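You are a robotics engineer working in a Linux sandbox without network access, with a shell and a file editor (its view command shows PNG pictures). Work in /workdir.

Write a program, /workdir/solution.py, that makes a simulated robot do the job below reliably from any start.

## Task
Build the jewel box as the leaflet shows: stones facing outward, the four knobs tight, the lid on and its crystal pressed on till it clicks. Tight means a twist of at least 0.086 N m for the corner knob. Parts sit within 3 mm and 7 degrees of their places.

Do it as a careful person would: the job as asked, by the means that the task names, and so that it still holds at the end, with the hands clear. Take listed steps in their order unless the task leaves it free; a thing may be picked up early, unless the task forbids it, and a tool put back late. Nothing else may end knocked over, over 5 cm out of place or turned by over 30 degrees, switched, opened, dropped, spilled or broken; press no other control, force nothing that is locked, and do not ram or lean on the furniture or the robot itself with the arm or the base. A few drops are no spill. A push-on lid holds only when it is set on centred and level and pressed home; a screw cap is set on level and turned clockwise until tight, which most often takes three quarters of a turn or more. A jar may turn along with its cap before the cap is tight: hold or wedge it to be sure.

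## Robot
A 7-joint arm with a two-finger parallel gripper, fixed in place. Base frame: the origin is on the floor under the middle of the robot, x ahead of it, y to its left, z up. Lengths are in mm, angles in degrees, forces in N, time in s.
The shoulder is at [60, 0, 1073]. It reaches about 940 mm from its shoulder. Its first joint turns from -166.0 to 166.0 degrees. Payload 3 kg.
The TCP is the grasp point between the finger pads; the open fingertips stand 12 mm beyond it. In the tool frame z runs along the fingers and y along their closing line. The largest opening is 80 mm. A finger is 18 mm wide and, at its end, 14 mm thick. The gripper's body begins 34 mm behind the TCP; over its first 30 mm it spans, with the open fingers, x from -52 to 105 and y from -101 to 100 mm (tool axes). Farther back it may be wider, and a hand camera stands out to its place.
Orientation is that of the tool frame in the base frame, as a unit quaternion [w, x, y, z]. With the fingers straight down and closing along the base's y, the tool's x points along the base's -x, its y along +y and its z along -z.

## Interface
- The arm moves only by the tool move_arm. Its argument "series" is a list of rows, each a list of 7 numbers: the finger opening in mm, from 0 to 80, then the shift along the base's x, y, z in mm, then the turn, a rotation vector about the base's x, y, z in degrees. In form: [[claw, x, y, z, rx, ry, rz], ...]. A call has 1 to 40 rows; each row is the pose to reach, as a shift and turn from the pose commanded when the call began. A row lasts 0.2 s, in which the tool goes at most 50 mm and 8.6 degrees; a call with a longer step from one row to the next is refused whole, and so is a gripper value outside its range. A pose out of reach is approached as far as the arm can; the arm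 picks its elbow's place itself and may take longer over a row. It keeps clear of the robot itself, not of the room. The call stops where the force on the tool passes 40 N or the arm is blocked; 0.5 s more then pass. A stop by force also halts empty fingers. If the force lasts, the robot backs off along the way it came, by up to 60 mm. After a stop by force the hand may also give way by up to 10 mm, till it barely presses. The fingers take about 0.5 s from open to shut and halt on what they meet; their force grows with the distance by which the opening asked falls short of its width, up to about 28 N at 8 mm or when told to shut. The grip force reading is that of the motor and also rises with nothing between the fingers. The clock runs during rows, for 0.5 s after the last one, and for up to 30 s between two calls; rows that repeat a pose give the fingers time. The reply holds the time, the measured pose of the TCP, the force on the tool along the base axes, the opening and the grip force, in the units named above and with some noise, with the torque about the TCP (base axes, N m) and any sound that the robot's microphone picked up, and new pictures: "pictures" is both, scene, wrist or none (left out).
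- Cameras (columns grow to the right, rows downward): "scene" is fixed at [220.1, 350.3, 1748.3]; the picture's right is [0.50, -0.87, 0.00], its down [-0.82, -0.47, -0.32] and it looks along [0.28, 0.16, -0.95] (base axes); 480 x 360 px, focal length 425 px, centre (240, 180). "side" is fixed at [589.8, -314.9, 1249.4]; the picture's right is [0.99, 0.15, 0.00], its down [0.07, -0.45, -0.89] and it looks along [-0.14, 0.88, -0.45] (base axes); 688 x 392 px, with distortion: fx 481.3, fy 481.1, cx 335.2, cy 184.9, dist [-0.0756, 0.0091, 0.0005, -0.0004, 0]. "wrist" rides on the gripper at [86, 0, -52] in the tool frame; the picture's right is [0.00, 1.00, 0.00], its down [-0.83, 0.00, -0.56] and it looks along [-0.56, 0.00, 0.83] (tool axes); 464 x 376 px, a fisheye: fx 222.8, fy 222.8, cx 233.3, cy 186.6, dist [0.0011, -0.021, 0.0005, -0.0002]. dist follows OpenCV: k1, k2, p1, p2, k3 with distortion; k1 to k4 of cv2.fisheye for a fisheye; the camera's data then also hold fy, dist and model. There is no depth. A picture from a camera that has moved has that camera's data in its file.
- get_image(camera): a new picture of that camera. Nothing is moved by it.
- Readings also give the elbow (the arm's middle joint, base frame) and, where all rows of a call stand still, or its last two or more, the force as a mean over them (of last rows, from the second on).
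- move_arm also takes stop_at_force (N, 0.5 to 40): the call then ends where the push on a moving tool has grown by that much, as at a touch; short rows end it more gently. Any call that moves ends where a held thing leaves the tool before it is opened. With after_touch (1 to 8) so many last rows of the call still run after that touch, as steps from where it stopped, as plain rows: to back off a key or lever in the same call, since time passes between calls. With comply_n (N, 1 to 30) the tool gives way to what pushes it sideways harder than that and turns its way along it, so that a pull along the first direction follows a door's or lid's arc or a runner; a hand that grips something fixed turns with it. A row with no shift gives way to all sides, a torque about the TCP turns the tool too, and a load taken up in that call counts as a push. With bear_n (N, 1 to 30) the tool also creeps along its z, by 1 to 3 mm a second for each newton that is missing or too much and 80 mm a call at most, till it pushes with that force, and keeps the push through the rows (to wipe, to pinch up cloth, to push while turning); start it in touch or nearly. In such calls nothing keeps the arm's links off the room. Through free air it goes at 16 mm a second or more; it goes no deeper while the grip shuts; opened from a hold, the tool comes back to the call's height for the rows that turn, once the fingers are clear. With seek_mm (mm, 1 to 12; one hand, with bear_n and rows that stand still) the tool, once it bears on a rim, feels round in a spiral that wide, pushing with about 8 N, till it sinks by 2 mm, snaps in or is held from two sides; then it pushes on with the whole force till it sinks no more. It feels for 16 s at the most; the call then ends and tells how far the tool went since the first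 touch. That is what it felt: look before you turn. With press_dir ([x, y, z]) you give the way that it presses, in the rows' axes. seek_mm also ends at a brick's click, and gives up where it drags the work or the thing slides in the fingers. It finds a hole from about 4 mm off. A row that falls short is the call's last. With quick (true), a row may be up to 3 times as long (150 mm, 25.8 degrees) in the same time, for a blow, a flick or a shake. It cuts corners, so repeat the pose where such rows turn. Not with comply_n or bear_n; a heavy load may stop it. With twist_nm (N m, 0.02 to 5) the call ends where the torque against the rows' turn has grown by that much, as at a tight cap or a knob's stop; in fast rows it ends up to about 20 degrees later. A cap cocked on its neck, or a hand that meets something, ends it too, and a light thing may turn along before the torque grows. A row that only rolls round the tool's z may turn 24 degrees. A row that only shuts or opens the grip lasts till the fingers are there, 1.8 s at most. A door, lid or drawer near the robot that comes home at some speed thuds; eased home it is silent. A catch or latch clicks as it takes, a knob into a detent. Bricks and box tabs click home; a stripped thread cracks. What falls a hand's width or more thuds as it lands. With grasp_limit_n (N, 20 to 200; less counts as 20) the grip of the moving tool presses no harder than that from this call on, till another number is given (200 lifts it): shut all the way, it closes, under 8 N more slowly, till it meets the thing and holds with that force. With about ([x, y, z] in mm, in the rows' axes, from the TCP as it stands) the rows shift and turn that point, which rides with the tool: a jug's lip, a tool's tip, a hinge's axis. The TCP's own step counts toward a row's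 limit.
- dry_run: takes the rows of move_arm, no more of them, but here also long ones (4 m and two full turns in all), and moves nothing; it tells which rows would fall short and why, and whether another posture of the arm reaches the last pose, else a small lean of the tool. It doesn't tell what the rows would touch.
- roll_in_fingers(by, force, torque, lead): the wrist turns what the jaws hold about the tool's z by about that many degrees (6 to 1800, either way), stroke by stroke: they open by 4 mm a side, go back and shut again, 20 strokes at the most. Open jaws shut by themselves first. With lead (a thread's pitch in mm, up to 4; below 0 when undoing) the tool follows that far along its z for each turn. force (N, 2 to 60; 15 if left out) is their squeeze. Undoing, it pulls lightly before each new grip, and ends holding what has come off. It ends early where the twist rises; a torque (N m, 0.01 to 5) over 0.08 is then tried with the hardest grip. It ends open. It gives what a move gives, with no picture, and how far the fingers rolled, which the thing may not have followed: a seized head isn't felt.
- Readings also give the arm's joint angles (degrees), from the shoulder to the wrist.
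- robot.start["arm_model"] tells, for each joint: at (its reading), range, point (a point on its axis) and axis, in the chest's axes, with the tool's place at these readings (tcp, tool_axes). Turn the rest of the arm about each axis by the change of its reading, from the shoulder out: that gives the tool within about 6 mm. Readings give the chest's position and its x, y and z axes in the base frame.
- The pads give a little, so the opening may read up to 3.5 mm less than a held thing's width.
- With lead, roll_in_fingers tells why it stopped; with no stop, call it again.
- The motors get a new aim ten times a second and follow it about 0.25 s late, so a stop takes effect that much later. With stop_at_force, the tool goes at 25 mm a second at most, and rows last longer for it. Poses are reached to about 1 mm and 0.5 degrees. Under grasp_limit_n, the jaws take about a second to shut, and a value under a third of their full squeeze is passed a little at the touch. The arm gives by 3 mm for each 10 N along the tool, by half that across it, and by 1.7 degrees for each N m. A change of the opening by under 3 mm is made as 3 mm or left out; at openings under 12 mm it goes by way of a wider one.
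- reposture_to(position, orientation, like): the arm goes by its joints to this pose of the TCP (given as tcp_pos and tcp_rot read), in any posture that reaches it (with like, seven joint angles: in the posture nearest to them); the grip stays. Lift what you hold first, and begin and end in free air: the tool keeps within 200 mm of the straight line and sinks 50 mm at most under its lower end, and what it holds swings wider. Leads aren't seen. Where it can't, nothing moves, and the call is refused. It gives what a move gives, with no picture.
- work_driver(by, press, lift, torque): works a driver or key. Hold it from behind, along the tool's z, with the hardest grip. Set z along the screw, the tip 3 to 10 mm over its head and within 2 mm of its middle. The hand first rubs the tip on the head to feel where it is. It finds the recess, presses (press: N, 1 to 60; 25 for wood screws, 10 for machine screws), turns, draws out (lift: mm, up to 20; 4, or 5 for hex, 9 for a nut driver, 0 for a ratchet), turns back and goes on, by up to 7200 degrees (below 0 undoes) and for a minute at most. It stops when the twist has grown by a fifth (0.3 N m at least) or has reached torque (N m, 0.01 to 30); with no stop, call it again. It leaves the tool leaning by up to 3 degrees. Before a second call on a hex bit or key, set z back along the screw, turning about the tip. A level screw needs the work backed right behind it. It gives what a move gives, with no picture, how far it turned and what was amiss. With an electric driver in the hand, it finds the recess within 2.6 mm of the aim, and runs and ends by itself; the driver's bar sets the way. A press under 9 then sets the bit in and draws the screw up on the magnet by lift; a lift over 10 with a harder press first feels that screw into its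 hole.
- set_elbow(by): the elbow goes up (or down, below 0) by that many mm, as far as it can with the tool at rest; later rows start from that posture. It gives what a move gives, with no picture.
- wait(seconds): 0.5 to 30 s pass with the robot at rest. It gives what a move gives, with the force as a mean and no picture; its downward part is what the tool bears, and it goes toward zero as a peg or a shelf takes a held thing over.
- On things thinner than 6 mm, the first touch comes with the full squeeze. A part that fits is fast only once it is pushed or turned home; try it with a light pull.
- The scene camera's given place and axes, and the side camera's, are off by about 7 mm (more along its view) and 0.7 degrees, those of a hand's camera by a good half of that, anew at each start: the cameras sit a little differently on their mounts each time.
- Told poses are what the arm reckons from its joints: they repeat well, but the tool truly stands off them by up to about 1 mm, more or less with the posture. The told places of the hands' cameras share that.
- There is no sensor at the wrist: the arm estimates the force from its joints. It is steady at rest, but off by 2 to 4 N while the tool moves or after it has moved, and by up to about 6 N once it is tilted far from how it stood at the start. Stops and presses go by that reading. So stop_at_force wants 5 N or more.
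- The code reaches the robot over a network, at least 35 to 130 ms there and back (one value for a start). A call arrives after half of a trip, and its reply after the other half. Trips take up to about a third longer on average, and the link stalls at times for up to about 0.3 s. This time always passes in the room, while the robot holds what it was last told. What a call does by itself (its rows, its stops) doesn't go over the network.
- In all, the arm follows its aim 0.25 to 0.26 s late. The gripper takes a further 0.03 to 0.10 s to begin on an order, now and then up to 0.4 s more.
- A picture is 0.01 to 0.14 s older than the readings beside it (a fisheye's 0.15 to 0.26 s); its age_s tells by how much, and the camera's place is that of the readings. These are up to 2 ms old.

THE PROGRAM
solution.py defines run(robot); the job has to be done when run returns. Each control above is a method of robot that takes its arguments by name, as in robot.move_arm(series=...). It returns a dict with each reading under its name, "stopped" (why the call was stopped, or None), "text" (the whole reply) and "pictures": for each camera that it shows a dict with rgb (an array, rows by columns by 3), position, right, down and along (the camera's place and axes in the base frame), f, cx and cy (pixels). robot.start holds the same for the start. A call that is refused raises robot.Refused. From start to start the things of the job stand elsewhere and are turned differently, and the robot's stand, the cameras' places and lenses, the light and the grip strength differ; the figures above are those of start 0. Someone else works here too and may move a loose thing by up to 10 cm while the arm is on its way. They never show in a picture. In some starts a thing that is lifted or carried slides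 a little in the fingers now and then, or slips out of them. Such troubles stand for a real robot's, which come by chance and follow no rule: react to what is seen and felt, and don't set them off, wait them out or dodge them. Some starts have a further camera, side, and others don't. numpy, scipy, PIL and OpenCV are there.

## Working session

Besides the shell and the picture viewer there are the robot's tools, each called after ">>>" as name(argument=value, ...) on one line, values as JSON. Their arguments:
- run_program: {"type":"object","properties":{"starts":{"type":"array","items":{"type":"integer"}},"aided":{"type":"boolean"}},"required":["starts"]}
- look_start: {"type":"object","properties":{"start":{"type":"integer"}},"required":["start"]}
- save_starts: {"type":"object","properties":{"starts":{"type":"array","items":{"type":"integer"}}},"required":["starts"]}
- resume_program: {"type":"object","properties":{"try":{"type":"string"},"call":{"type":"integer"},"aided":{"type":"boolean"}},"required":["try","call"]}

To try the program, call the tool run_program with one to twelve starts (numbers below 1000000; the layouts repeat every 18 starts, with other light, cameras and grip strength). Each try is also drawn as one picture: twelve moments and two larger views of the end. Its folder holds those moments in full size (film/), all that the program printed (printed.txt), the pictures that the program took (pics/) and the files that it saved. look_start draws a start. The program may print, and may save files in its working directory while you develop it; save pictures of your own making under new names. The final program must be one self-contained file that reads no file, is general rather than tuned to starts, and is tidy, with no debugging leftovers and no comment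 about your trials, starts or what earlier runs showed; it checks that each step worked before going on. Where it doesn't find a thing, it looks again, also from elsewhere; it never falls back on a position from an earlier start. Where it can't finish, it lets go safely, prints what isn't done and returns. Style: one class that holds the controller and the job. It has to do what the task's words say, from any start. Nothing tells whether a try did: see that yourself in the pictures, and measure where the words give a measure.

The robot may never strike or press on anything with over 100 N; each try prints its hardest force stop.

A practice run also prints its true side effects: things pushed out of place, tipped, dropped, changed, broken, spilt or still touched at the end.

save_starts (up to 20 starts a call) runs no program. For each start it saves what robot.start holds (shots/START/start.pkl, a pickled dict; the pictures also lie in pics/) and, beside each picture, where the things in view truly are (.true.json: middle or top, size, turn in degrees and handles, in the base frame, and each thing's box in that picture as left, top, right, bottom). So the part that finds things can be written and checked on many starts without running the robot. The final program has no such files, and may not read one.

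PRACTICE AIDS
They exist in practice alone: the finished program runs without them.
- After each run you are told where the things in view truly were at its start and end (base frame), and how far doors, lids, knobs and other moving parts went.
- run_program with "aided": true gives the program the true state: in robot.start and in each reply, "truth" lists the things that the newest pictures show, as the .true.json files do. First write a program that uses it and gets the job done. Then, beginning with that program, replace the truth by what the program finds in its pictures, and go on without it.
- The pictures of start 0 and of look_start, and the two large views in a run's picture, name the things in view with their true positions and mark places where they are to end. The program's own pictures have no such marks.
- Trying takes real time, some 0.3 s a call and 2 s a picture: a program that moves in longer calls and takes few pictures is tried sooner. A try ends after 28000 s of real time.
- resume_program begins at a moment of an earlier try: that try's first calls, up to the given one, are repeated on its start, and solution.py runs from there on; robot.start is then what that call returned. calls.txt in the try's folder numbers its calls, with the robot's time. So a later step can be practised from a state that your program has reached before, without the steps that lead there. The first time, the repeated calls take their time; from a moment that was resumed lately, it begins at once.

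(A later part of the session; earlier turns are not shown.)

```bash
cd /workdir && cat src/c_vision.py src/d_arm.py
```

```text
# ---------------------------------------------------------------- pictures

def ramp(value, low, high):
    return np.clip((value - low) / (high - low), 0, 1)


def colour_maps(rgb):
    """How much each pixel of a white-balanced picture looks like each material, from 0 to 1."""
    hue, sat, val = cv2.split(cv2.cvtColor(cv2.GaussianBlur(rgb, (0, 0), 0.7), cv2.COLOR_RGB2HSV))

    def near(centre, width, fade):
        return ramp(np.abs(wrap(hue - centre)), width + fade, width)

    lit = ramp(val, 0.03, 0.07)
    faded_pink = near(320, 25, 10) * ramp(sat, 0.1, 0.22) * ramp(val, 0.8, 0.95)
    purple = near(268, 30, 15) * ramp(sat, 0.1, 0.27) * lit * (1 - faded_pink)
    return np.dstack([
        near(45, 13, 10) * ramp(sat, 0.36, 0.55) * lit,
        near(183, 22, 14) * ramp(sat, 0.17, 0.36) * lit,
        np.maximum(near(335, 20, 12) * ramp(sat, 0.18, 0.35) * lit, faded_pink),
        cv2.morphologyEx(purple, cv2.MORPH_CLOSE, cv2.getStructuringElement(cv2.MORPH_ELLIPSE, (9, 9))),
        ramp(sat, 0.3, 0.18) * ramp(val, 0.25, 0.45),
        near(130, 45, 25) * ramp(sat, 0.04, 0.09) * ramp(sat, 0.45, 0.3) * ramp(val, 0.6, 0.45)]).astype(np.float32)


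def make_view(picture):
    """A picture with its camera: told is the camera's reported pose and eye the corrected one."""
    axes = Rotation.from_matrix(np.column_stack([picture[k] for k in ("right", "down", "along")])).as_matrix()
    raw = np.asarray(picture["rgb"], np.float32) / 255
    view = Record(told=pose(picture["position"], axes), eye=pose(picture["position"], axes), raw=raw, hand=[],
                  size=raw.shape[1::-1], focal=np.array([picture["f"], picture.get("fy", picture["f"])]),
                  centre=np.array([picture["cx"], picture["cy"]]), model=picture.get("model"), dist=picture.get("dist"))
    view.lit = in_picture(view, np.dstack(np.meshgrid(*map(np.arange, view.size))))
    return view


def develop(view, gains):
    rgb = np.minimum(view.raw * np.float32(gains / np.min(gains)), 1)
    view.rgb, view.maps = cv2.GaussianBlur(rgb, (0, 0), 0.6), colour_maps(rgb)
    return view


def project(view, points):
    local = (points - view.eye[:3, 3]) @ view.eye[:3, :3]
    off = np.maximum(np.hypot(local[..., 0], local[..., 1]), 1e-9)
    if view.model == "fisheye":
        theta = np.minimum(np.arctan2(off, local[..., 2]), 1.6)
        radius = theta * np.polyval([*view.dist[::-1], 1], theta ** 2)
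    else:
        radius = off / np.maximum(local[..., 2], 1e-3)
    return local[..., :2] * (radius / off)[..., None] * view.focal + view.centre


def in_picture(view, pixels, border=4):
    inside = (pixels > border).all(-1) & (pixels < np.array(view.size) - 1 - border).all(-1)
    if view.model == "fisheye":
        inside &= np.linalg.norm(pixels - view.centre, axis=-1) < 228 - border
    return inside


@functools.lru_cache
def sight_lines(size, focal, centre, dist):
    """The direction that each pixel of the fisheye sees, in the camera's axes."""
    off = (np.dstack(np.meshgrid(*map(np.arange, size))) - centre) / focal
    theta = np.linspace(0, 1.6, 400)
    theta = np.interp(np.linalg.norm(off, axis=2), theta * np.polyval([*dist[::-1], 1], theta ** 2), theta)
    return np.dstack([unit(off) * np.sin(theta)[..., None], np.cos(theta)]).astype(np.float32)


def render(view, things):
    """For each pixel, the distance to the nearest of the things and that thing's colour there."""
    rays = sight_lines(view.size, tuple(view.focal), tuple(view.centre), tuple(view.dist))
    depth, colour = np.full(rays.shape[:2], np.inf, np.float32), np.zeros(rays.shape[:2], np.int8)
    for thing in things:
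        camera = inverse(thing.pose) @ view.eye
        for body in thing.shape.solids:
            pixels = project(view, apply(thing.pose, body.wire))
            (left, top), (right, bottom) = np.clip([pixels.min(0) - 1, pixels.max(0) + 2], 0, view.size).astype(int)
            window = np.s_[top:bottom, left:right]
            rate = rays[window] @ (body.planes[:, :3] @ camera[:3, :3]).T.astype(np.float32) + 1e-9
            cross = -(body.planes @ camera[:, 3]).astype(np.float32) / rate
            enter, leave = np.where(rate < 0, cross, 0).max(2), np.where(rate > 0, cross, np.inf).min(2)
            nearer = (enter < leave) & (enter < depth[window])
            depth[window][nearer], colour[window][nearer] = enter[nearer], body.colour
    return depth, colour


def sample(image, pixels):
    flat_pixels = np.clip(pixels, -9, 9999).reshape(-1, 2).astype(np.float32)
    count = len(flat_pixels)
    grid = np.resize(flat_pixels, (count // 1024 + 1, 1024, 2))
    values = cv2.remap(image, grid, None, cv2.INTER_LINEAR, borderMode=cv2.BORDER_REPLICATE)
    return values.reshape(-1, *image.shape[2:])[:count].reshape(*pixels.shape[:-1], *image.shape[2:])


def hidden(view, points, things):
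    """Which points are covered by the hand or by one of the things."""
    eye = view.eye[:3, 3]
    covered = np.zeros(len(points), bool)
    sight = points - eye
    length = np.linalg.norm(sight, axis=1)
    for thing in [*things, *view.hand]:
        to_thing = apply(thing.pose, thing.shape.middle) - eye
        nearest = np.clip(sight @ to_thing / length ** 2, 0, 1)[:, None] * sight
        close = np.flatnonzero(~covered & (np.linalg.norm(nearest - to_thing, axis=1) < thing.shape.radius))
        if len(close):
            back = inverse(thing.pose)
            local, local_eye = apply(back, points[close]), apply(back, eye)
            for body in thing.shape.solids:
                covered[close] |= blocks(body, local, local_eye)
    return covered


def visible_edges(view, thing, others):
    """The shape's edge points that this view should show, with the outward direction in the picture."""
    form, axes = thing.shape, thing.pose[:3, :3]
    at, n1, n2 = apply(thing.pose, form.at), form.n1 @ axes.T, form.n2 @ axes.T
    to_eye = unit(view.eye[:3, 3] - at)
    face1, face2 = (n1 * to_eye).sum(1), (n2 * to_eye).sum(1)
    outline = (face1 > 0) != (face2 > 0)
    crease = (np.minimum(face1, face2) > 0.15) & ((n1 * n2).sum(1) < 0.5)
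    keep = np.flatnonzero((outline | crease) & in_picture(view, project(view, at)))
    keep = keep[~hidden(view, at[keep], [thing, *others])]
    at = at[keep]
    pixels = project(view, at)
    slopes = np.stack([project(view, at + 0.1 * e) - pixels for e in (X, Y, Z)], -1) * 10
    tangent = np.einsum("nij,nj->ni", slopes, form.along[keep] @ axes.T)
    normal = unit(tangent[:, ::-1] * [1, -1])
    slope = np.einsum("ni,nij->nj", normal, slopes)
    sign = np.where((slope * (n1 + n2)[keep]).sum(1) < 0, -1, 1)[:, None]
    return Record(at=at, pixels=pixels, normal=normal * sign, slope=slope * sign, outline=outline[keep],
                  colours=form.colours[keep])


def find_edges(view, edges, reach):
    """For each expected edge point: how many pixels further out the picture shows it, and how clearly."""
    steps = np.arange(-reach - 3, reach + 3.01, 0.5)
    line = edges.pixels[:, None] + edges.normal[:, None] * steps[:, None]
    rgb = sample(view.rgb, line)
    change = np.linalg.norm(rgb[:, 7:-3] - rgb[:, 3:-7], axis=2)
    own = np.zeros(line.shape[:2], np.float32)
    for colour in np.unique(edges.colours):
        rows = edges.colours == colour
        own[rows] = sample(np.ascontiguousarray(view.maps[..., colour]), line[rows])
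    inner, outer = own[:, :-10], own[:, 10:]
    contrast = change / (change + 0.3 * np.linalg.norm(rgb[:, 5:-5], axis=2) + 0.03)
    fitting = np.where(edges.outline[:, None], (0.15 + inner) * (1.3 - outer), 0.1 + 0.6 * np.minimum(inner, outer))
    offsets = steps[6:-6]
    peak = (change[:, 1:-1] >= change[:, :-2]) & (change[:, 1:-1] >= change[:, 2:])
    score = (contrast * fitting)[:, 1:-1] * peak
    best = (score * np.exp(-0.5 * (offsets / reach) ** 2)).argmax(1)
    rows = np.arange(len(best))
    a, b, c = (change[rows, best + k] for k in range(3))
    fine = np.clip(0.25 * (a - c) / np.minimum(a - 2 * b + c, -1e-6), -0.25, 0.25)
    return offsets[best] + fine, np.minimum(score[rows, best] / 0.4, 1)


def edge_equations(view, thing, others, reach):
    """Edge points, the pixels that each moves per mm, the misses in pixels and their weights."""
    edges = visible_edges(view, thing, others)
    if not len(edges.at):
        return edges.at, edges.slope, np.zeros(0), np.zeros(0)
    miss, clarity = find_edges(view, edges, reach)
    return edges.at, edges.slope, miss, clarity / (1 + (miss / (0.35 * reach)) ** 2)


def motion_rows(at, slope, centre):
    return np.hstack([slope, np.radians(np.cross(at - centre, slope))])


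def fit(thing, views, others, freedom, reaches=(6, 4, 3, 2, 2, 2), axes=np.eye(3)):
    """Moves the thing's pose onto the edges in the views. Returns the share of its edges that were found.

    freedom is how far the pose may be expected to go along and about the axes.
    """
    first = thing.pose
    both = np.kron(np.eye(2), axes)
    prior = both @ np.diag(1 / np.square(freedom)) @ both.T
    quality = 0.0
    for reach in reaches:
        normal, right = prior.copy(), -prior @ difference(thing.pose, first)
        found = total = 0
        for view in views:
            at, slope, miss, weight = edge_equations(view, thing, others, reach)
            rows = motion_rows(at, slope, thing.pose[:3, 3])
            normal += rows.T @ (rows * weight[:, None])
            right += rows.T @ (weight * miss)
            found, total = found + weight.sum(), total + len(weight)
        thing.pose = nudged(thing.pose, np.linalg.solve(normal, right))
        quality = found / max(total, 15 * len(views))
    return quality


def fit_mount(mount, things, views, others=(), reaches=(8, 6, 4, 3, 2, 2, 2, 2)):
    """Fits the camera's true place on its told one, together with things that stand level in all views."""
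    size = 6 + 6 * len(things)
    prior = np.diag(1 / np.square([4, 4, 6, 0.6, 0.6, 0.6] + [30, 30, 30, 0.02, 0.02, 30] * len(things)))
    for reach in reaches:
        normal, right = prior.copy(), np.zeros(size)
        right[:6] = -prior[:6, :6] @ difference(mount, np.eye(4))
        for view in views:
            view.eye = view.told @ mount
            for k, thing in enumerate(things):
                rest = [t for t in (*things, *others) if t is not thing]
                at, slope, miss, weight = edge_equations(view, thing, rest, reach)
                rows = np.zeros((len(at), size))
                rows[:, :6] = -motion_rows(at, slope, view.eye[:3, 3]) @ np.kron(np.eye(2), view.told[:3, :3])
                rows[:, 6 + 6 * k:12 + 6 * k] = motion_rows(at, slope, thing.pose[:3, 3])
                normal += rows.T @ (rows * weight[:, None])
                right += rows.T @ (weight * miss)
        step = np.linalg.solve(normal, right)
        mount = nudged(mount, step[:6])
        for k, thing in enumerate(things):
            thing.pose = nudged(thing.pose, step[6 + 6 * k:12 + 6 * k])
    for view in views:
        view.eye = view.told @ mount
    return mount


# ---------------------------------------------------------------- kinematics

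def reported_pose(reply):
    return pose(reply["tcp_pos"], Rotation.from_quat(np.roll(reply["tcp_rot"], -1)).as_matrix())


def make_arm(start):
    model = start["arm_model"]
    chest = pose(start["chest position"], np.array(start["chest axes"]).T)
    axes = unit(np.array(model["axis"]) @ chest[:3, :3].T)
    cross = np.array([np.cross(np.eye(3), a) for a in axes])
    return Record(at=np.array(model["at"]), limits=np.array(model["range"]), axes=axes, cross=cross,
                  points=apply(chest, model["point"]), tool=reported_pose(start))


def forward(arm, joints):
    """The tool's pose, and each joint's point and axis."""
    angles = np.radians(joints - arm.at)[:, None, None]
    turns = np.eye(3) + np.sin(angles) * arm.cross + (1 - np.cos(angles)) * (arm.cross @ arm.cross)
    R, t, points, axes = np.eye(3), np.zeros(3), [], []
    for spin, point, axis in zip(turns, arm.points, arm.axes):
        points.append(R @ point + t)
        axes.append(R @ axis)
        R = R @ spin
        t = points[-1] - R @ point
    return pose(t, R) @ arm.tool, np.array(points), np.array(axes)


def heading_of(T):
    return bearing(-aligned(T, Z, -Z)[:3, 0])


def joints_for(arm, T):
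    """Joint angles that reach the pose with the elbow up and some room to every limit, or None."""
    azimuth = bearing(T[:3, 3] - 150 * T[:3, 2] - arm.points[0])
    joints = np.array([azimuth, 10, 0, 115, 0, 55, wrap(azimuth - heading_of(T))])
    moving = [0, 1, 3, 4, 5, 6]
    for _ in range(25):
        now, points, axes = forward(arm, joints)
        error = difference(T, now) * [1, 1, 1, 4, 4, 4]
        if np.linalg.norm(error) < 0.5:
            break
        slopes = np.hstack([np.radians(np.cross(axes, now[:3, 3] - points)), 4 * axes])[moving]
        step = np.linalg.solve(slopes @ slopes.T + 0.02 * np.eye(6), slopes @ error)
        joints[moving] += step * min(1, 25 / np.abs(step).max())
    else:
        return None
    joints[6] = arm.limits[6].mean() + wrap(joints[6] - arm.limits[6].mean())
    low, high = arm.limits[:, 0] + [8, 8, 8, 32, 35, 15, 15], arm.limits[:, 1] - [8, 8, 8, 5, 35, 8, 15]
    return joints if ((low < joints) & (joints < high)).all() else None


def strain(joints):
    """A cost for postures near the joints' ends or near a straight wrist; about 1 is still harmless."""
    beyond = [(55 - joints[3]) / 10, (joints[3] - 160) / 4, (abs(joints[4]) - 60) / 25, (15 - joints[5]) / 10,
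              (abs(joints[6] + 45) - 90) / 30]
    return float(np.maximum(beyond, 0).sum())


def glide(start, end, roll=None, step=45.0):
    """Poses from start to end, each at most a row apart; roll picks the way round about the fingers' axis."""
    leans = [rotvec(T @ inverse(aligned(T, Z, -Z))) for T in (start, end)]
    first = heading_of(start)
    swing = wrap(heading_of(end) - first)
    if roll is not None:
        swing += 360 * round((roll - swing) / 360)
    angle = abs(swing) + np.linalg.norm(leans[1] - leans[0])
    count = int(max(1, np.ceil(distance(start, end) / step), np.ceil(angle / 8.3)))
    return [nudged(tool_pose((1 - t) * start[:3, 3] + t * end[:3, 3], first + t * swing),
                   np.r_[0, 0, 0, (1 - t) * leans[0] + t * leans[1]]) for t in np.arange(1, count + 1) / count]


def raised(T, by):
    return shift(z=by) @ T


def make_world(mat, things):
    """Points all over the things, to keep the hand clear of."""
    return Record(mat=mat, cloud=np.vstack([apply(t.pose, t.shape.cloud) for t in (mat, *things)]).astype(np.float32))


def hand_corners(tool, boxes):
    return apply(tool, np.where(lattice((0, 1), (0, 1), (0, 1))[:, None], boxes[:, 1], boxes[:, 0]).reshape(-1, 3))


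def clearance(world, tool, boxes, enough=30.0):
    """The least gap between the boxes, given in the tool's axes, and the world."""
    points = hand_corners(tool, boxes)
    near = ((world.cloud > points.min(0) - enough) & (world.cloud < points.max(0) + enough)).all(1)
    local = apply(inverse(tool), world.cloud[near]).T.astype(np.float32)
    gap = min(enough, (points[:, 2] - ground(world.mat, points)).min() + 2)
    for low, high in boxes.astype(np.float32)[..., None]:
        gap = min(gap, np.maximum(low - local, local - high).max(0).min(initial=enough))
    return float(gap)


def room(world, tool, opening, least=0.0):
    """The hand's least gap to the world at a pose and on the way down to it."""
    gap = np.inf
    for rise in (0, 8, 20, 40, 70):
        gap = min(gap, clearance(world, raised(tool, rise), hand_boxes(opening), 8))
        if gap < least:
            break
    return gap
```

```bash
cd /workdir && cat src/c_with_search.py
```

```text
# ---------------------------------------------------------------- finding things

def brightness(view):
    return np.log(view.raw.mean(2) + 0.05)


def find_mat(views):
    """The dark rectangle on the lighter table, by its outline in the views."""
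    cell, best = 12, (-np.inf, None)
    xs, ys = np.arange(-500, 1300, cell), np.arange(-1100, 1100, cell)
    offsets = lattice(*[np.arange(-40, 41) * cell] * 2)
    kernels = {}
    for yaw in range(0, 180, 3):
        out = (np.abs(offsets @ turn(Z, yaw)[:2, :2]) - MAT_SIZE / 2).max(1).reshape(81, 81)
        outer, inner = (out > 0) & (out < 30), (out < 0) & (out > -30)
        kernels[yaw] = np.float32(outer / outer.sum() - inner / inner.sum())
    for z in range(600, 901, 20):
        total, count = 0, 0.2
        for view in views:
            pixels = project(view, lattice(xs, ys, [z])).reshape(len(xs), len(ys), 2)
            seen = in_picture(view, pixels)
            green = view.raw[..., 1] - view.raw[..., [0, 2]].mean(2)
            light = np.clip((brightness(view) - np.median(brightness(view))) * 2, -1, 1) * ramp(green, -0.01, 0.01)
            total, count = total + sample(light, pixels) * seen, count + seen
        for yaw, kernel in kernels.items():
            score = cv2.filter2D(np.float32(total / count), -1, kernel, borderType=cv2.BORDER_CONSTANT)
            i, j = np.unravel_index(score.argmax(), score.shape)
            if score[i, j] > best[0]:
                best = score[i, j], flat(xs[i], ys[j], z, yaw)
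    score, T = best
    return make_thing("mat", T if T[:2, 1] @ T[:2, 3] > 0 else T @ turn(Z, 180)), score


def find_leaflet(views, mat):
    """The leaflet behind the mat, by its pattern of dark drawings on white."""
    drawings = [(x, y) for x in (-150, -50, 50, 150) for y in (142, 227)] + [(-150, 56), (-25, 62), (125, 62)]
    drawings += [(105, 45), (145, 45), (105, 80), (145, 80), (-25, 45)]
    gaps = [(x, y) for x in (-198, -104, -4, 96, 196) for y in (142, 227)] + [(x, 55) for x in (-195, -85, 40, 190)]
    gaps += [(-150, 98), (-75, 30), (25, 30), (65, 30), (-60, 100), (40, 100)]
    marks = apply(turn(X, 60), np.c_[drawings + gaps, np.zeros(len(drawings + gaps))])
    weights = np.r_[np.full(len(drawings), -1 / len(drawings)), np.full(len(gaps), 1 / len(gaps))]
    places = lattice(np.arange(-360, 361, 10), np.arange(150, 331, 6), [-MAT_THICKNESS])
    yaws, scores = np.arange(-24, 25, 3), 0
    points = apply(mat.pose, np.array([apply(turn(Z, yaw), marks) for yaw in yaws])[:, None] + places[:, None])
    for view in views:
        clear = make_scene([view], []).clear[0] if view.hand else 1
        smooth = cv2.GaussianBlur(brightness(view), (0, 0), 2)
        detail = np.clip(smooth - cv2.GaussianBlur(smooth, (0, 0), 12), -0.4, 0.2)
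        scores = scores + sample(detail * clear, project(view, points)) @ weights
    i, j = np.unravel_index(scores.argmax(), scores.shape)
    return make_thing("leaflet", mat.pose @ flat(*places[j], yaws[i]) @ turn(X, 60)), scores.max()


def felt_gains(views, mat):
    """Colour gains that give the mat its usual grey-green."""
    points = apply(mat.pose, lattice(np.arange(-340, 341, 10), np.arange(-120, 121, 10), [0]))
    colours = []
    for view in views:
        pixels = project(view, points)
        colours.append(sample(view.raw, pixels[in_picture(view, pixels) & ~hidden(view, points, [])]))
    colours = np.vstack(colours) + 0.01
    return np.array([0.92, 1, 0.95]) / np.median(colours / colours[:, 1:2], axis=0)


def lying(kind, yaw, height):
    """A part on its side, with its middle at that height over the origin."""
    return flat(0, 0, height, yaw) @ turn(Y, 90) @ shift(*-SHAPES[kind].middle)


def rests(kind):
    """Ways in which a part may rest over a point of the mat, each with the (colour, height) cuts that show it."""
    def standing(period, step, z=0):
        return [flat(0, 0, z, yaw) for yaw in range(0, period, step)]

    if kind == "post":
        return ([(T, ((GOLD, 10), (GOLD, 28), (GOLD, 44))) for T in standing(90, 30)]
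                + [(lying(kind, yaw, 6), ((GOLD, 6),)) for yaw in range(0, 180, 15)])
    if kind in GEMS:
        colour = SHAPES[kind].solids[0].colour
        return [(shift(z=z - 9), ((colour, z),)) for z in (1, 9)]
    if kind in PLATES:
        colour = SHAPES[kind].solids[0].colour
        fallen = [shift(z=2) @ T @ turn(X, 90) @ shift(*-SHAPES[kind].middle) for T in standing(180, 9)]
        return ([(T, ((colour, 18), (colour, 36))) for T in standing(180, 4)] + [(T, ((colour, 2),)) for T in fallen])
    if kind == "frame":
        return [(T, ((GOLD, z + 5),)) for z in (0, 12) for T in standing(180, 6, z)]
    cuts = ((PURPLE, 7), (GOLD, 18)) if kind == "lid" else ((PINK, 21),)
    return [(T, cuts) for T in standing(180, 6)]


def stencil(thing, colour, height, cell):
    """Weights that reward the colour within a level cut through the thing and penalise it just outside."""
    reach = int((thing.shape.radius + 12) / cell)
    steps = np.arange(-reach, reach + 1) * cell
    points = apply(inverse(thing.pose), lattice(steps, steps, [height]))
    depth = np.max([depth_inside(body, points) for body in thing.shape.solids if body.colour == colour], axis=0)
    inside = (depth > -0.5).reshape(len(steps), -1)
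    gap = ndimage.distance_transform_edt(~inside) * cell
    around = (gap > cell) & (gap <= 12)
    return np.float32(inside / inside.sum() - around / around.sum())


@functools.lru_cache
def stencils(kind, cell):
    return [(T, {cut: stencil(make_thing(kind, T), *cut, cell) for cut in cuts}) for T, cuts in rests(kind)]


def search(kind, scene, mat, near=None, span=130, count=4, cell=3.0):
    """Rough poses where the views agree on the part's colours, best first, near a point or all over the table."""
    if near is None:
        xs, ys = np.arange(-480, 560, cell), np.arange(-290, 290, cell)
    else:
        xs, ys = (c + np.arange(-span, span, cell) for c in apply(inverse(mat.pose), near)[:2])
    masks = [clear.astype(np.float32) for clear in scene.clear]

    @functools.lru_cache
    def evidence(colour, height):
        points, total, seen = apply(mat.pose, lattice(xs, ys, [height])), 0, 0.3
        for view, mask in zip(scene.views, masks):
            values = sample(np.dstack([view.maps[..., colour] * mask, mask]), project(view, points))
            total, seen = total + values[:, 0], seen + values[:, 1]
        return (total / seen).reshape(len(xs), len(ys)) ** 2

    options = stencils(kind, cell)
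    scores = np.array([np.mean([cv2.filter2D(evidence(*cut), -1, kernel, borderType=cv2.BORDER_CONSTANT)
                                for cut, kernel in kernels.items()], axis=0) for _, kernels in options])
    best = scores.max(0)
    peaks = np.argwhere((best == ndimage.maximum_filter(best, 7)) & (best > 0.02))
    peaks = sorted(peaks, key=lambda p: -best[tuple(p)])[:count]
    return [mat.pose @ shift(xs[i], ys[j]) @ options[scores[:, i, j].argmax()][0] for i, j in peaks]


def make_scene(views, known):
    """Views with, for each, how far the known things and the hand are, and the pixels that are clear of them."""
    depths = [render(view, [*known, *view.hand])[0] for view in views]
    clear = [view.lit & ~ndimage.maximum_filter(np.isfinite(depth), 5) for view, depth in zip(views, depths)]
    return Record(views=views, known=known, depths=depths, clear=clear)


def likeness(thing, scene):
    """How well the thing's colours fill its outline in the views without spilling over it, from 0 to 1."""
    hit, area = 0.0, 10.0
    for view, behind, clear in zip(scene.views, scene.depths, scene.clear):
        depth, colour = render(view, [thing])
        x, y, w, h = cv2.boundingRect(np.isfinite(depth).view(np.uint8))
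        if w:
            window = np.s_[max(y - 6, 0):y + h + 6, max(x - 6, 0):x + w + 6]
            depth, colour, maps = depth[window], colour[window], view.maps[window]
            shown = (depth < behind[window] + 4) & view.lit[window]
            weight = np.where(colour[shown] == WHITE, 0.1, 1)
            around = (cv2.dilate(shown.view(np.uint8), np.ones((11, 11))) > 0) & ~shown & clear[window]
            own = maps[around][:, list({body.colour for body in thing.shape.solids} - {WHITE})]
            hit += (maps[shown, colour[shown]] * (depth[shown] < behind[window][shown] - 4)) @ weight
            area += weight.sum() + own.max(1, initial=0).sum()
    return float(hit / area)


def gem_poses(kind, centre):
    """A knob or crystal on its foot, its head or any facet, or leaning, each with how unlikely that is."""
    ways = [(0, 360, 0), (180, 360, 0), (90, 15, 0), (118, 20, 0.005), (150, 30, 0.015), (55, 30, 0.015), (25, 45, 0.04)]
    return [(flat(*centre, yaw) @ turn(Y, lean) @ shift(*-SHAPES[kind].middle), doubt)
            for lean, step, doubt in ways for yaw in range(0, 360, step)]


LEVEL, ANY_WAY = (9, 9, 0.01, 0.01, 0.01, 9), (9, 9, 9, 4, 4, 9)


def rested(kind, T, mat):
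    """The nearest pose in which the part rests level on the mat or table, or the frame on its bars."""
    form = SHAPES[kind]
    down = max(np.vstack([np.eye(3), -np.eye(3)]), key=lambda axis: T[2, :3] @ axis)
    T = aligned(T @ shift(*form.middle), down, Z) @ shift(*-form.middle)
    above = apply(T, form.points)[:, 2].min() - ground(mat, apply(T, form.middle))
    return shift(z=(12 if kind == "frame" and above > 6 else 0) - above) @ T


def best_of(things):
    return max(things, key=lambda thing: thing.score, default=None)


def scored(kind, T, scene, freedom=None, reaches=(7, 5, 4, 3, 2, 2), doubt=0.0):
    """The part fitted to a scene's views from a rough pose, with its likeness less the doubt as score."""
    thing = make_thing(kind, T)
    if freedom:
        fit(thing, scene.views, scene.known, freedom, reaches)
    thing.score, thing.doubt = likeness(thing, scene) - doubt, doubt
    return thing


def refined(kind, T, scene, mat):
    """The part's most likely pose near a rough one; resting level counts as likelier than leaning."""
    if kind in GEMS:
        thing = scored(kind, T, scene, (9, 9, 9, 0.01, 0.01, 0.01))
        for _ in range(2):
            ways = [scored(kind, U, scene, doubt=doubt) for U, doubt in gem_poses(kind, middle(thing))]
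            ways.sort(key=lambda way: -way.score)
            thing = best_of([scored(kind, way.pose, scene, (3, 3, 3, 0.01, 0.01, 3), (3, 2, 2), way.doubt)
                             for way in ways[:4]])
        return thing
    yaws = {"post": (0, 30, 60), "base": (0, 90)}.get(kind, (0,))
    starts = [T @ turn(Z, yaw) for yaw in yaws] if abs(T[2, 2]) > 0.9 else [T]
    level = best_of([scored(kind, rested(kind, U, mat), scene, LEVEL) for U in starts])
    return best_of([level, *(scored(kind, U, scene, ANY_WAY, doubt=0.025) for U in (level.pose, T))])


def locate(kind, guesses, scene, mat):
    """The part at the best of the guessed poses, or None where the views show none like it."""
    best = best_of([refined(kind, T, scene, mat) for T in guesses])
    return best if best and best.score > 0.25 else None


def facing(scene, thing, points, normal):
    """The views that face some points of the thing unhindered, each with the pixels of those points."""
    points, normal = apply(thing.pose, points), thing.pose[:3, :3] @ normal
    for view in scene.views:
        pixels = project(view, points)
        seen = in_picture(view, pixels) & ~hidden(view, points, scene.known)
        if unit(view.eye[:3, 3] - points.mean(0)) @ normal > 0.2 and seen.mean() > 0.7:
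            yield view, pixels


def groove_turn(post, scene):
    """By how much to turn an upright post's pose so that its grooves lie toward +x and +y; None if unclear."""
    notches = []
    for yaw in range(0, 360, 90):
        points = apply(flat(0, 0, POST_HEIGHT, yaw), lattice([7.2, 8.4], [-6.2, 0, 6.2], [0]))
        contrasts = []
        for view, pixels in facing(scene, post, points, Z):
            left, centre, right = sample(view.rgb, pixels).reshape(2, 3, 3).mean(0)
            change = min(np.linalg.norm(centre - left), np.linalg.norm(centre - right))
            contrasts.append(change / (np.linalg.norm(left + right) / 2 + 0.05))
        notches.append(np.mean(contrasts or [0]))
    pairs = np.array(notches) + np.roll(notches, -1)
    return 90 * pairs.argmax() if np.diff(np.sort(pairs))[-1] > 0.1 else None


def stones_turn(panel, scene):
    """By how much to turn a panel's pose so that its pink middle stone faces -y; None if unclear."""
    votes = [-side * (sample(view.maps, pixels)[:, PINK].mean() - 0.25) for side in (-1, 1)
             for view, pixels in facing(scene, panel, lattice([-4, 0, 4], [3 * side], [25, 28, 31]), side * Y)]
    return 180 * (sum(votes) < 0) if abs(sum(votes)) > 0.2 else None
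```

```bash
cd /workdir && sed -n 1,270p src/e_job.py
```

```text
# ---------------------------------------------------------------- the job

STEPS = ([("post", flat(x, y, FLOOR, 180 + 90 * k)) for k, (x, y) in enumerate(RODS)]
         + [("long panel", flat(0, -41, FLOOR, 0)), ("long panel", flat(0, 41, FLOOR, 180)),
            ("short panel", flat(56, 0, FLOOR, 90)), ("short panel", flat(-56, 0, FLOOR, -90)),
            ("long divider", flat(0, 0, FLOOR, 0)), ("short divider", flat(0, 0, FLOOR, 90)),
            ("frame", flat(0, 0, FLOOR + POST_HEIGHT, 0))]
         + [("knob", flat(x, y, FRAME_TOP, 0)) for x, y in RODS]
         + [("lid", flat(0, 0, FRAME_TOP - 4, 0)), ("crystal", flat(0, 0, FRAME_TOP + 17, 0))])
SEARCH_ORDER = ["base", "frame", "lid", *PLATES, "post", *GEMS]
SURVEYS = [[(-240, -120, 240, 90), (0, -40, 240, 90), (240, -70, 240, 90), (200, 20, 220, 170), (-200, 20, 220, 10),
            (20, -80, 220, 265)],
           [(-300, 10, 200, 110), (-110, 20, 200, 70), (110, 20, 200, 110), (330, 10, 200, 70), (300, -130, 200, 180),
            (60, -150, 200, 200), (-60, -150, 200, -20), (-280, -130, 200, 0)]]

WIDTHS = {"post": 20, "long panel": 4, "short panel": 4, "long divider": 3, "short divider": 3, "frame": 19.5,
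          "knob": 18.6, "lid": 17.5, "crystal": 21.3}
PAD = 3.5  # from the TCP to the middle of the pads, along the fingers


def pinch(point, heading, pitch=0.0):
    """The tool's pose with the middle of the pads at the point."""
    return tool_pose(point, heading, pitch) @ shift(z=-PAD)


def grasps(kind):
    """Tool poses in the axes of an upright part, each with a cost; deep, central and straight is cheapest."""
    if kind == "frame":
        rails = [((0, side * 41.25, 3.5), heading, 0) for side in (1, -1) for heading in (0, 180)]
        rails += [((side * 56.25, 0, 3.5), heading, 3) for side in (1, -1) for heading in (90, -90)]
        return [(pinch(point, heading), cost) for point, heading, cost in rails]
    if kind in GEMS:
        return [(pinch((0, 0, 11.5), heading), 0) for heading in range(0, 360, 15)]
    if kind == "lid":
        options = lattice([0], [9], range(0, 360, 30), [0, -12, 12])
    elif kind == "post":
        options = lattice([0], [17, 12], range(0, 360, 90), [0, -12, 12, -24, 24])
    else:
        options = lattice([0, -16, 16], [16, 11, 7], [0, 180], [0, -10, 10, -20, 20, -30, 30])
    top = SHAPES[kind].size[2]
    return [(pinch((x, 0, top - depth), heading, pitch), abs(x) / 10 + abs(pitch) / 6 + (17 - depth) / 4)
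            for x, depth, heading, pitch in options]


def regrasps(part, mat):
    """Ways to take a part that can't go in as it lies: tool pose, turn about the closing line, cost."""
    kind, axis, lean = part.kind, part.pose[:3, 2], tilt(part)
    if lean < 20 and kind not in GEMS:
        return [(part.pose @ G, 0, cost) for G, cost in grasps(kind)]
    if kind == "post":
        outward = mat.pose[:3, :2] @ (apply(inverse(mat.pose), middle(part))[:2] / MAT_SIZE * 2) ** 7
        axis = axis * np.sign(axis @ outward or 1)
    elif kind not in GEMS:
        return []
    headings = range(0, 360, 15) if kind in GEMS else (0, 180)
    options = []
    for heading, pitch, along in lattice(headings, (0, -14, -29, 14, 27, 38, 47), [0] if kind in GEMS else (14, 0)):
        T = pinch(middle(part) + along * axis + Z * (kind in GEMS), bearing(axis) + heading, pitch)
        lowest = hand_corners(T, hand_boxes(WIDTHS[kind] + 14))
        lift = max(0, (ground(mat, lowest) + 1.5 - lowest[:, 2]).max())
        if lift < 7:
            options.append((raised(T, lift), 0, 25 * (lean > 20) + abs(pitch) / 10 + lift / 2 + along / 14))
            if lean > 20 and (heading % 180 == 0 or lean > 170):
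                needed = np.degrees(np.arctan2(np.cross(axis, Z) @ T[:3, 1], axis[2]))
                if kind == "post":
                    options.append((raised(T, lift), needed, lift / 2))
                    continue
                for sign in (1, -1) if lean > 170 else (np.sign(needed),):
                    wanted = sign * (abs(needed) - 85 * (lean > 104))
                    swing = np.clip(wanted, -29 - pitch, 47 - pitch)
                    if abs(wanted - swing) < 26:
                        options.append((raised(T, lift), swing, abs(wanted - swing) / 2 + lift / 2))
    return options


def equal_turns(kind):
    """Turns about its own upright axis after which a part is the same."""
    step = 45 if kind in GEMS else 360 if kind == "post" or "panel" in kind else 180
    return [turn(Z, yaw) for yaw in range(0, 360, step)]


def misfit(thing, target):
    """How far the part's middle is from where it would be at the target, and by what angle it is turned from it."""
    off = np.linalg.norm(middle(thing) - apply(target, thing.shape.middle))
    if thing.kind in GEMS:
        return off, angle_between(thing.pose[:3, 2], target[:3, 2])
    return off, min(np.linalg.norm(difference(thing.pose, target @ T)[3:]) for T in equal_turns(thing.kind))


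class Setback(Exception):
    """A step went wrong in a way that a fresh look and another attempt may mend."""


class Builder:
    """Drives the arm, keeps track of the parts and builds the box."""

    def __init__(self, robot):
        self.robot, self.reply = robot, robot.start
        self.arm, self.aim = make_arm(robot.start), reported_pose(robot.start)
        self.opening = float(robot.start["opening"])
        self.mount, self.gains = np.eye(4), np.ones(3)
        self.mat = self.leaflet = self.base = self.held = self.grip = None
        self.parts = []

    # ------------------------------------------------------------ moving

    @property
    def tool(self):
        return reported_pose(self.reply)

    def others(self, *left_out):
        """The things in the room, without the held one and those left out."""
        things = [self.leaflet, *self.parts]
        return [t for t in things if t and t is not self.held and not any(t is u for u in left_out)]

    def take_reply(self, reply, resync=False):
        self.reply = reply
        if resync or reply["stopped"] or "out of reach" in reply["text"]:
            self.aim = self.tool
        if self.held:
            self.held.pose = self.tool @ self.grip
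        if "left the tool" in reply["text"]:
            raise Setback("the part slipped out of the fingers")

    def move(self, poses, opening=None, **options):
        """Runs the tool through the poses. Returns whether a touch, asked for in the options, ended the move."""
        self.opening = self.opening if opening is None else float(np.clip(opening, 0, 80))
        pictures = options.pop("pictures", "none")
        for first in range(0, len(poses), 20):
            batch = poses[first:first + 20]
            rows = [[self.opening, *difference(T, self.aim).tolist()] for T in batch]
            reply = self.robot.move_arm(series=rows, pictures=pictures if first + 20 >= len(poses) else "none", **options)
            self.aim = batch[-1]
            self.take_reply(reply, resync="bear_n" in options)
            if reply["stopped"] and options:
                return True
            if reply["stopped"] or "out of reach" in reply["text"]:
                raise Setback(f"the arm stopped on its way: {reply['stopped'] or 'out of reach'}")
        return False

    def go(self, poses, opening=None, **options):
        """A move through free air that comes to rest; what the tool then stands off its aim is counted in."""
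        self.move([*poses, poses[-1], poses[-1]], opening, **options)
        error, slack = difference(self.tool, self.aim), np.array([0.5, 0.5, 0.5, 0.3, 0.3, 0.3])
        self.aim = nudged(self.aim, error - np.clip(error, -slack, slack))

    def feel(self, T, force=8):
        """Goes slowly and straight to the pose. Returns whether it touched something first."""
        return self.move(glide(self.aim, T, step=5), stop_at_force=force)

    def rise(self, by):
        self.go(glide(self.aim, raised(self.aim, by), step=15))

    def set_fingers(self, opening):
        self.move([self.aim] * 2, opening)

    def hand(self, opening):
        """Boxes for the hand and what it holds, with room under that for sliding."""
        boxes = hand_boxes(opening)
        if self.held:
            points = apply(self.grip, self.held.shape.points)
            boxes = np.vstack([hand_boxes(self.reply["opening"]), [[points.min(0), points.max(0) + 6 * Z]]])
        return boxes

    def travel(self, T, opening=None, **options):
        """Goes from free air to free air, as directly as the things in between allow."""
        joints, now = joints_for(self.arm, T), self.reply["joint angles"]
        if joints is None:
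            raise Setback("the place is out of reach")
        if abs(now[2]) > 20:
            self.take_reply(self.robot.set_elbow(by=200))
            now = self.reply["joint angles"]
        roll = (joints[0] - joints[6]) - (now[0] + 0.9 * now[2] - now[6])
        world, boxes = make_world(self.mat, self.others()), self.hand(max(self.opening, opening or 0))
        wanted = min(clearance(world, end, boxes, 25) for end in (self.aim, T)) - 1
        for level in max(self.aim[2, 3], T[2, 3]) + np.array([-np.inf, 0, 30, 60, 100, 150, 200]):
            stops = [self.aim, *(raised(end, max(level - end[2, 3], 0)) for end in (self.aim, T)), T]
            legs = list(zip(stops, stops[1:], (0, roll, 0)))
            if all(clearance(world, U, boxes, 25) >= wanted for leg in legs for U in glide(*leg, step=20)):
                break
        path = []
        for start, end, leg_roll in legs:
            if np.abs(difference(start, end)).max() > 0.01 or abs(leg_roll) > 180:
                path += glide(start, end, leg_roll, 25 if end[2, 3] < start[2, 3] - 20 else 45) + [end]
        self.go(path[:-1] or [T], opening, **options)

    # ------------------------------------------------------------ looking

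    def view(self):
        """The wrist picture of the last reply."""
        view = develop(make_view(self.reply["pictures"]["wrist"]), self.gains)
        view.eye = view.told @ self.mount
        view.hand = [Record(shape=hand_shape(round(self.reply["opening"])), pose=self.tool)]
        if self.held:
            view.hand.append(make_thing(self.held.kind, self.held.pose))
        return view

    def look_from(self, poses):
        """Pictures from the poses, each raised and drawn into easier reach as far as need be."""
        world, boxes = make_world(self.mat, self.others()), self.hand(80)
        places = []
        for T in poses:
            outward = (T[:3, 3] - self.arm.points[0]) * [1, 1, 0]
            easier = unit(outward) * np.sign(550 - np.linalg.norm(outward))
            for pull, rise in sorted(lattice(range(0, 200, 20), range(0, 120, 15)), key=sum):
                U = shift(*(pull * easier + rise * Z)) @ T
                if clearance(world, U, boxes) > 18 and (joints := joints_for(self.arm, U)) is not None:
                    places.append((joints[6], U))
                    break
        views = []
        while places:
            places.sort(key=lambda place: -abs(place[0] - self.reply["joint angles"][6]))
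            self.travel(places.pop()[1], None if self.held else 80, pictures="wrist")
            views.append(self.view())
        if not views:
            raise Setback("there is no place to look from")
        return views

    def look_round(self, thing, count=3, turned=0):
        """Pictures of the thing from several sides."""
        centre = middle(thing)
        place = (*centre[:2], top_of(thing) + (40 if thing.kind == "base" else 60))
        first = bearing(centre - self.arm.points[0]) + 55 + turned
        spread = {2: (-75, 75), 3: (-120, 0, 120), 4: (-135, -45, 45, 130)}[count]
        return self.look_from([tool_pose(place, first + side) for side in spread])

    def survey(self, round_number=0):
        shots = SURVEYS[round_number % len(SURVEYS)]
        return self.look_from([self.mat.pose @ tool_pose((x, y, z), heading, 10) for x, y, z, heading in shots])

    def find_workplace(self):
        """Finds the mat and the leaflet, and takes the first survey of the table."""
        pictures = self.robot.start["pictures"]
        first = [develop(make_view(pictures[camera]), self.gains) for camera in ("scene", "wrist")]
        self.mat, score = find_mat(first)
        for side in (45, -45):
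            if score < 0.4:
                self.go(glide(self.aim, turn(Z, side) @ reported_pose(self.robot.start)), pictures="both")
                first = [develop(make_view(self.reply["pictures"][camera]), self.gains) for camera in ("scene", "wrist")]
                self.mat, score = find_mat(first)
        if score < 0.4:
            raise Setback("the mat is not to be seen")
        self.leaflet = find_leaflet(first[:1], self.mat)[0]
        views = self.survey()
        self.gains = felt_gains(views, self.mat)
        views = [develop(view, self.gains) for view in views]
        fit(self.mat, views, (), (30, 30, 30, 0.01, 0.01, 5), (24, 18, 12, 8, 6, 4, 3, 3))
        self.leaflet = find_leaflet([first[0], *views], self.mat)[0]
        return views

    def find_parts(self, views, kinds=SEARCH_ORDER):
        """Adds the parts of the kit that the views show and that are not known yet."""
        for kind in kinds:
            wanted = max(1, sum(kind == step for step, _ in STEPS))
            while sum(part.kind == kind for part in self.parts) < wanted:
                scene = make_scene(views, self.others())
                racks = [self.mat.pose @ shift(x, y) for x, y, half in RACKS if (half > 40) == ("long" in kind)]
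                part = (locate(kind, racks * (kind in PLATES), scene, self.mat)
                        or locate(kind, search(kind, scene, self.mat, count=3), scene, self.mat))
                if not part:
                    break
                self.parts.append(part)

    def calibrate(self):
        """Measures the base, and with it how the camera sits on the hand."""
        place = (*self.base.pose[:2, 3], self.base.pose[2, 3] + 135)
        outward = bearing(self.base.pose[:3, 3] - self.arm.points[0])
        views = self.look_round(self.base, 4)
```

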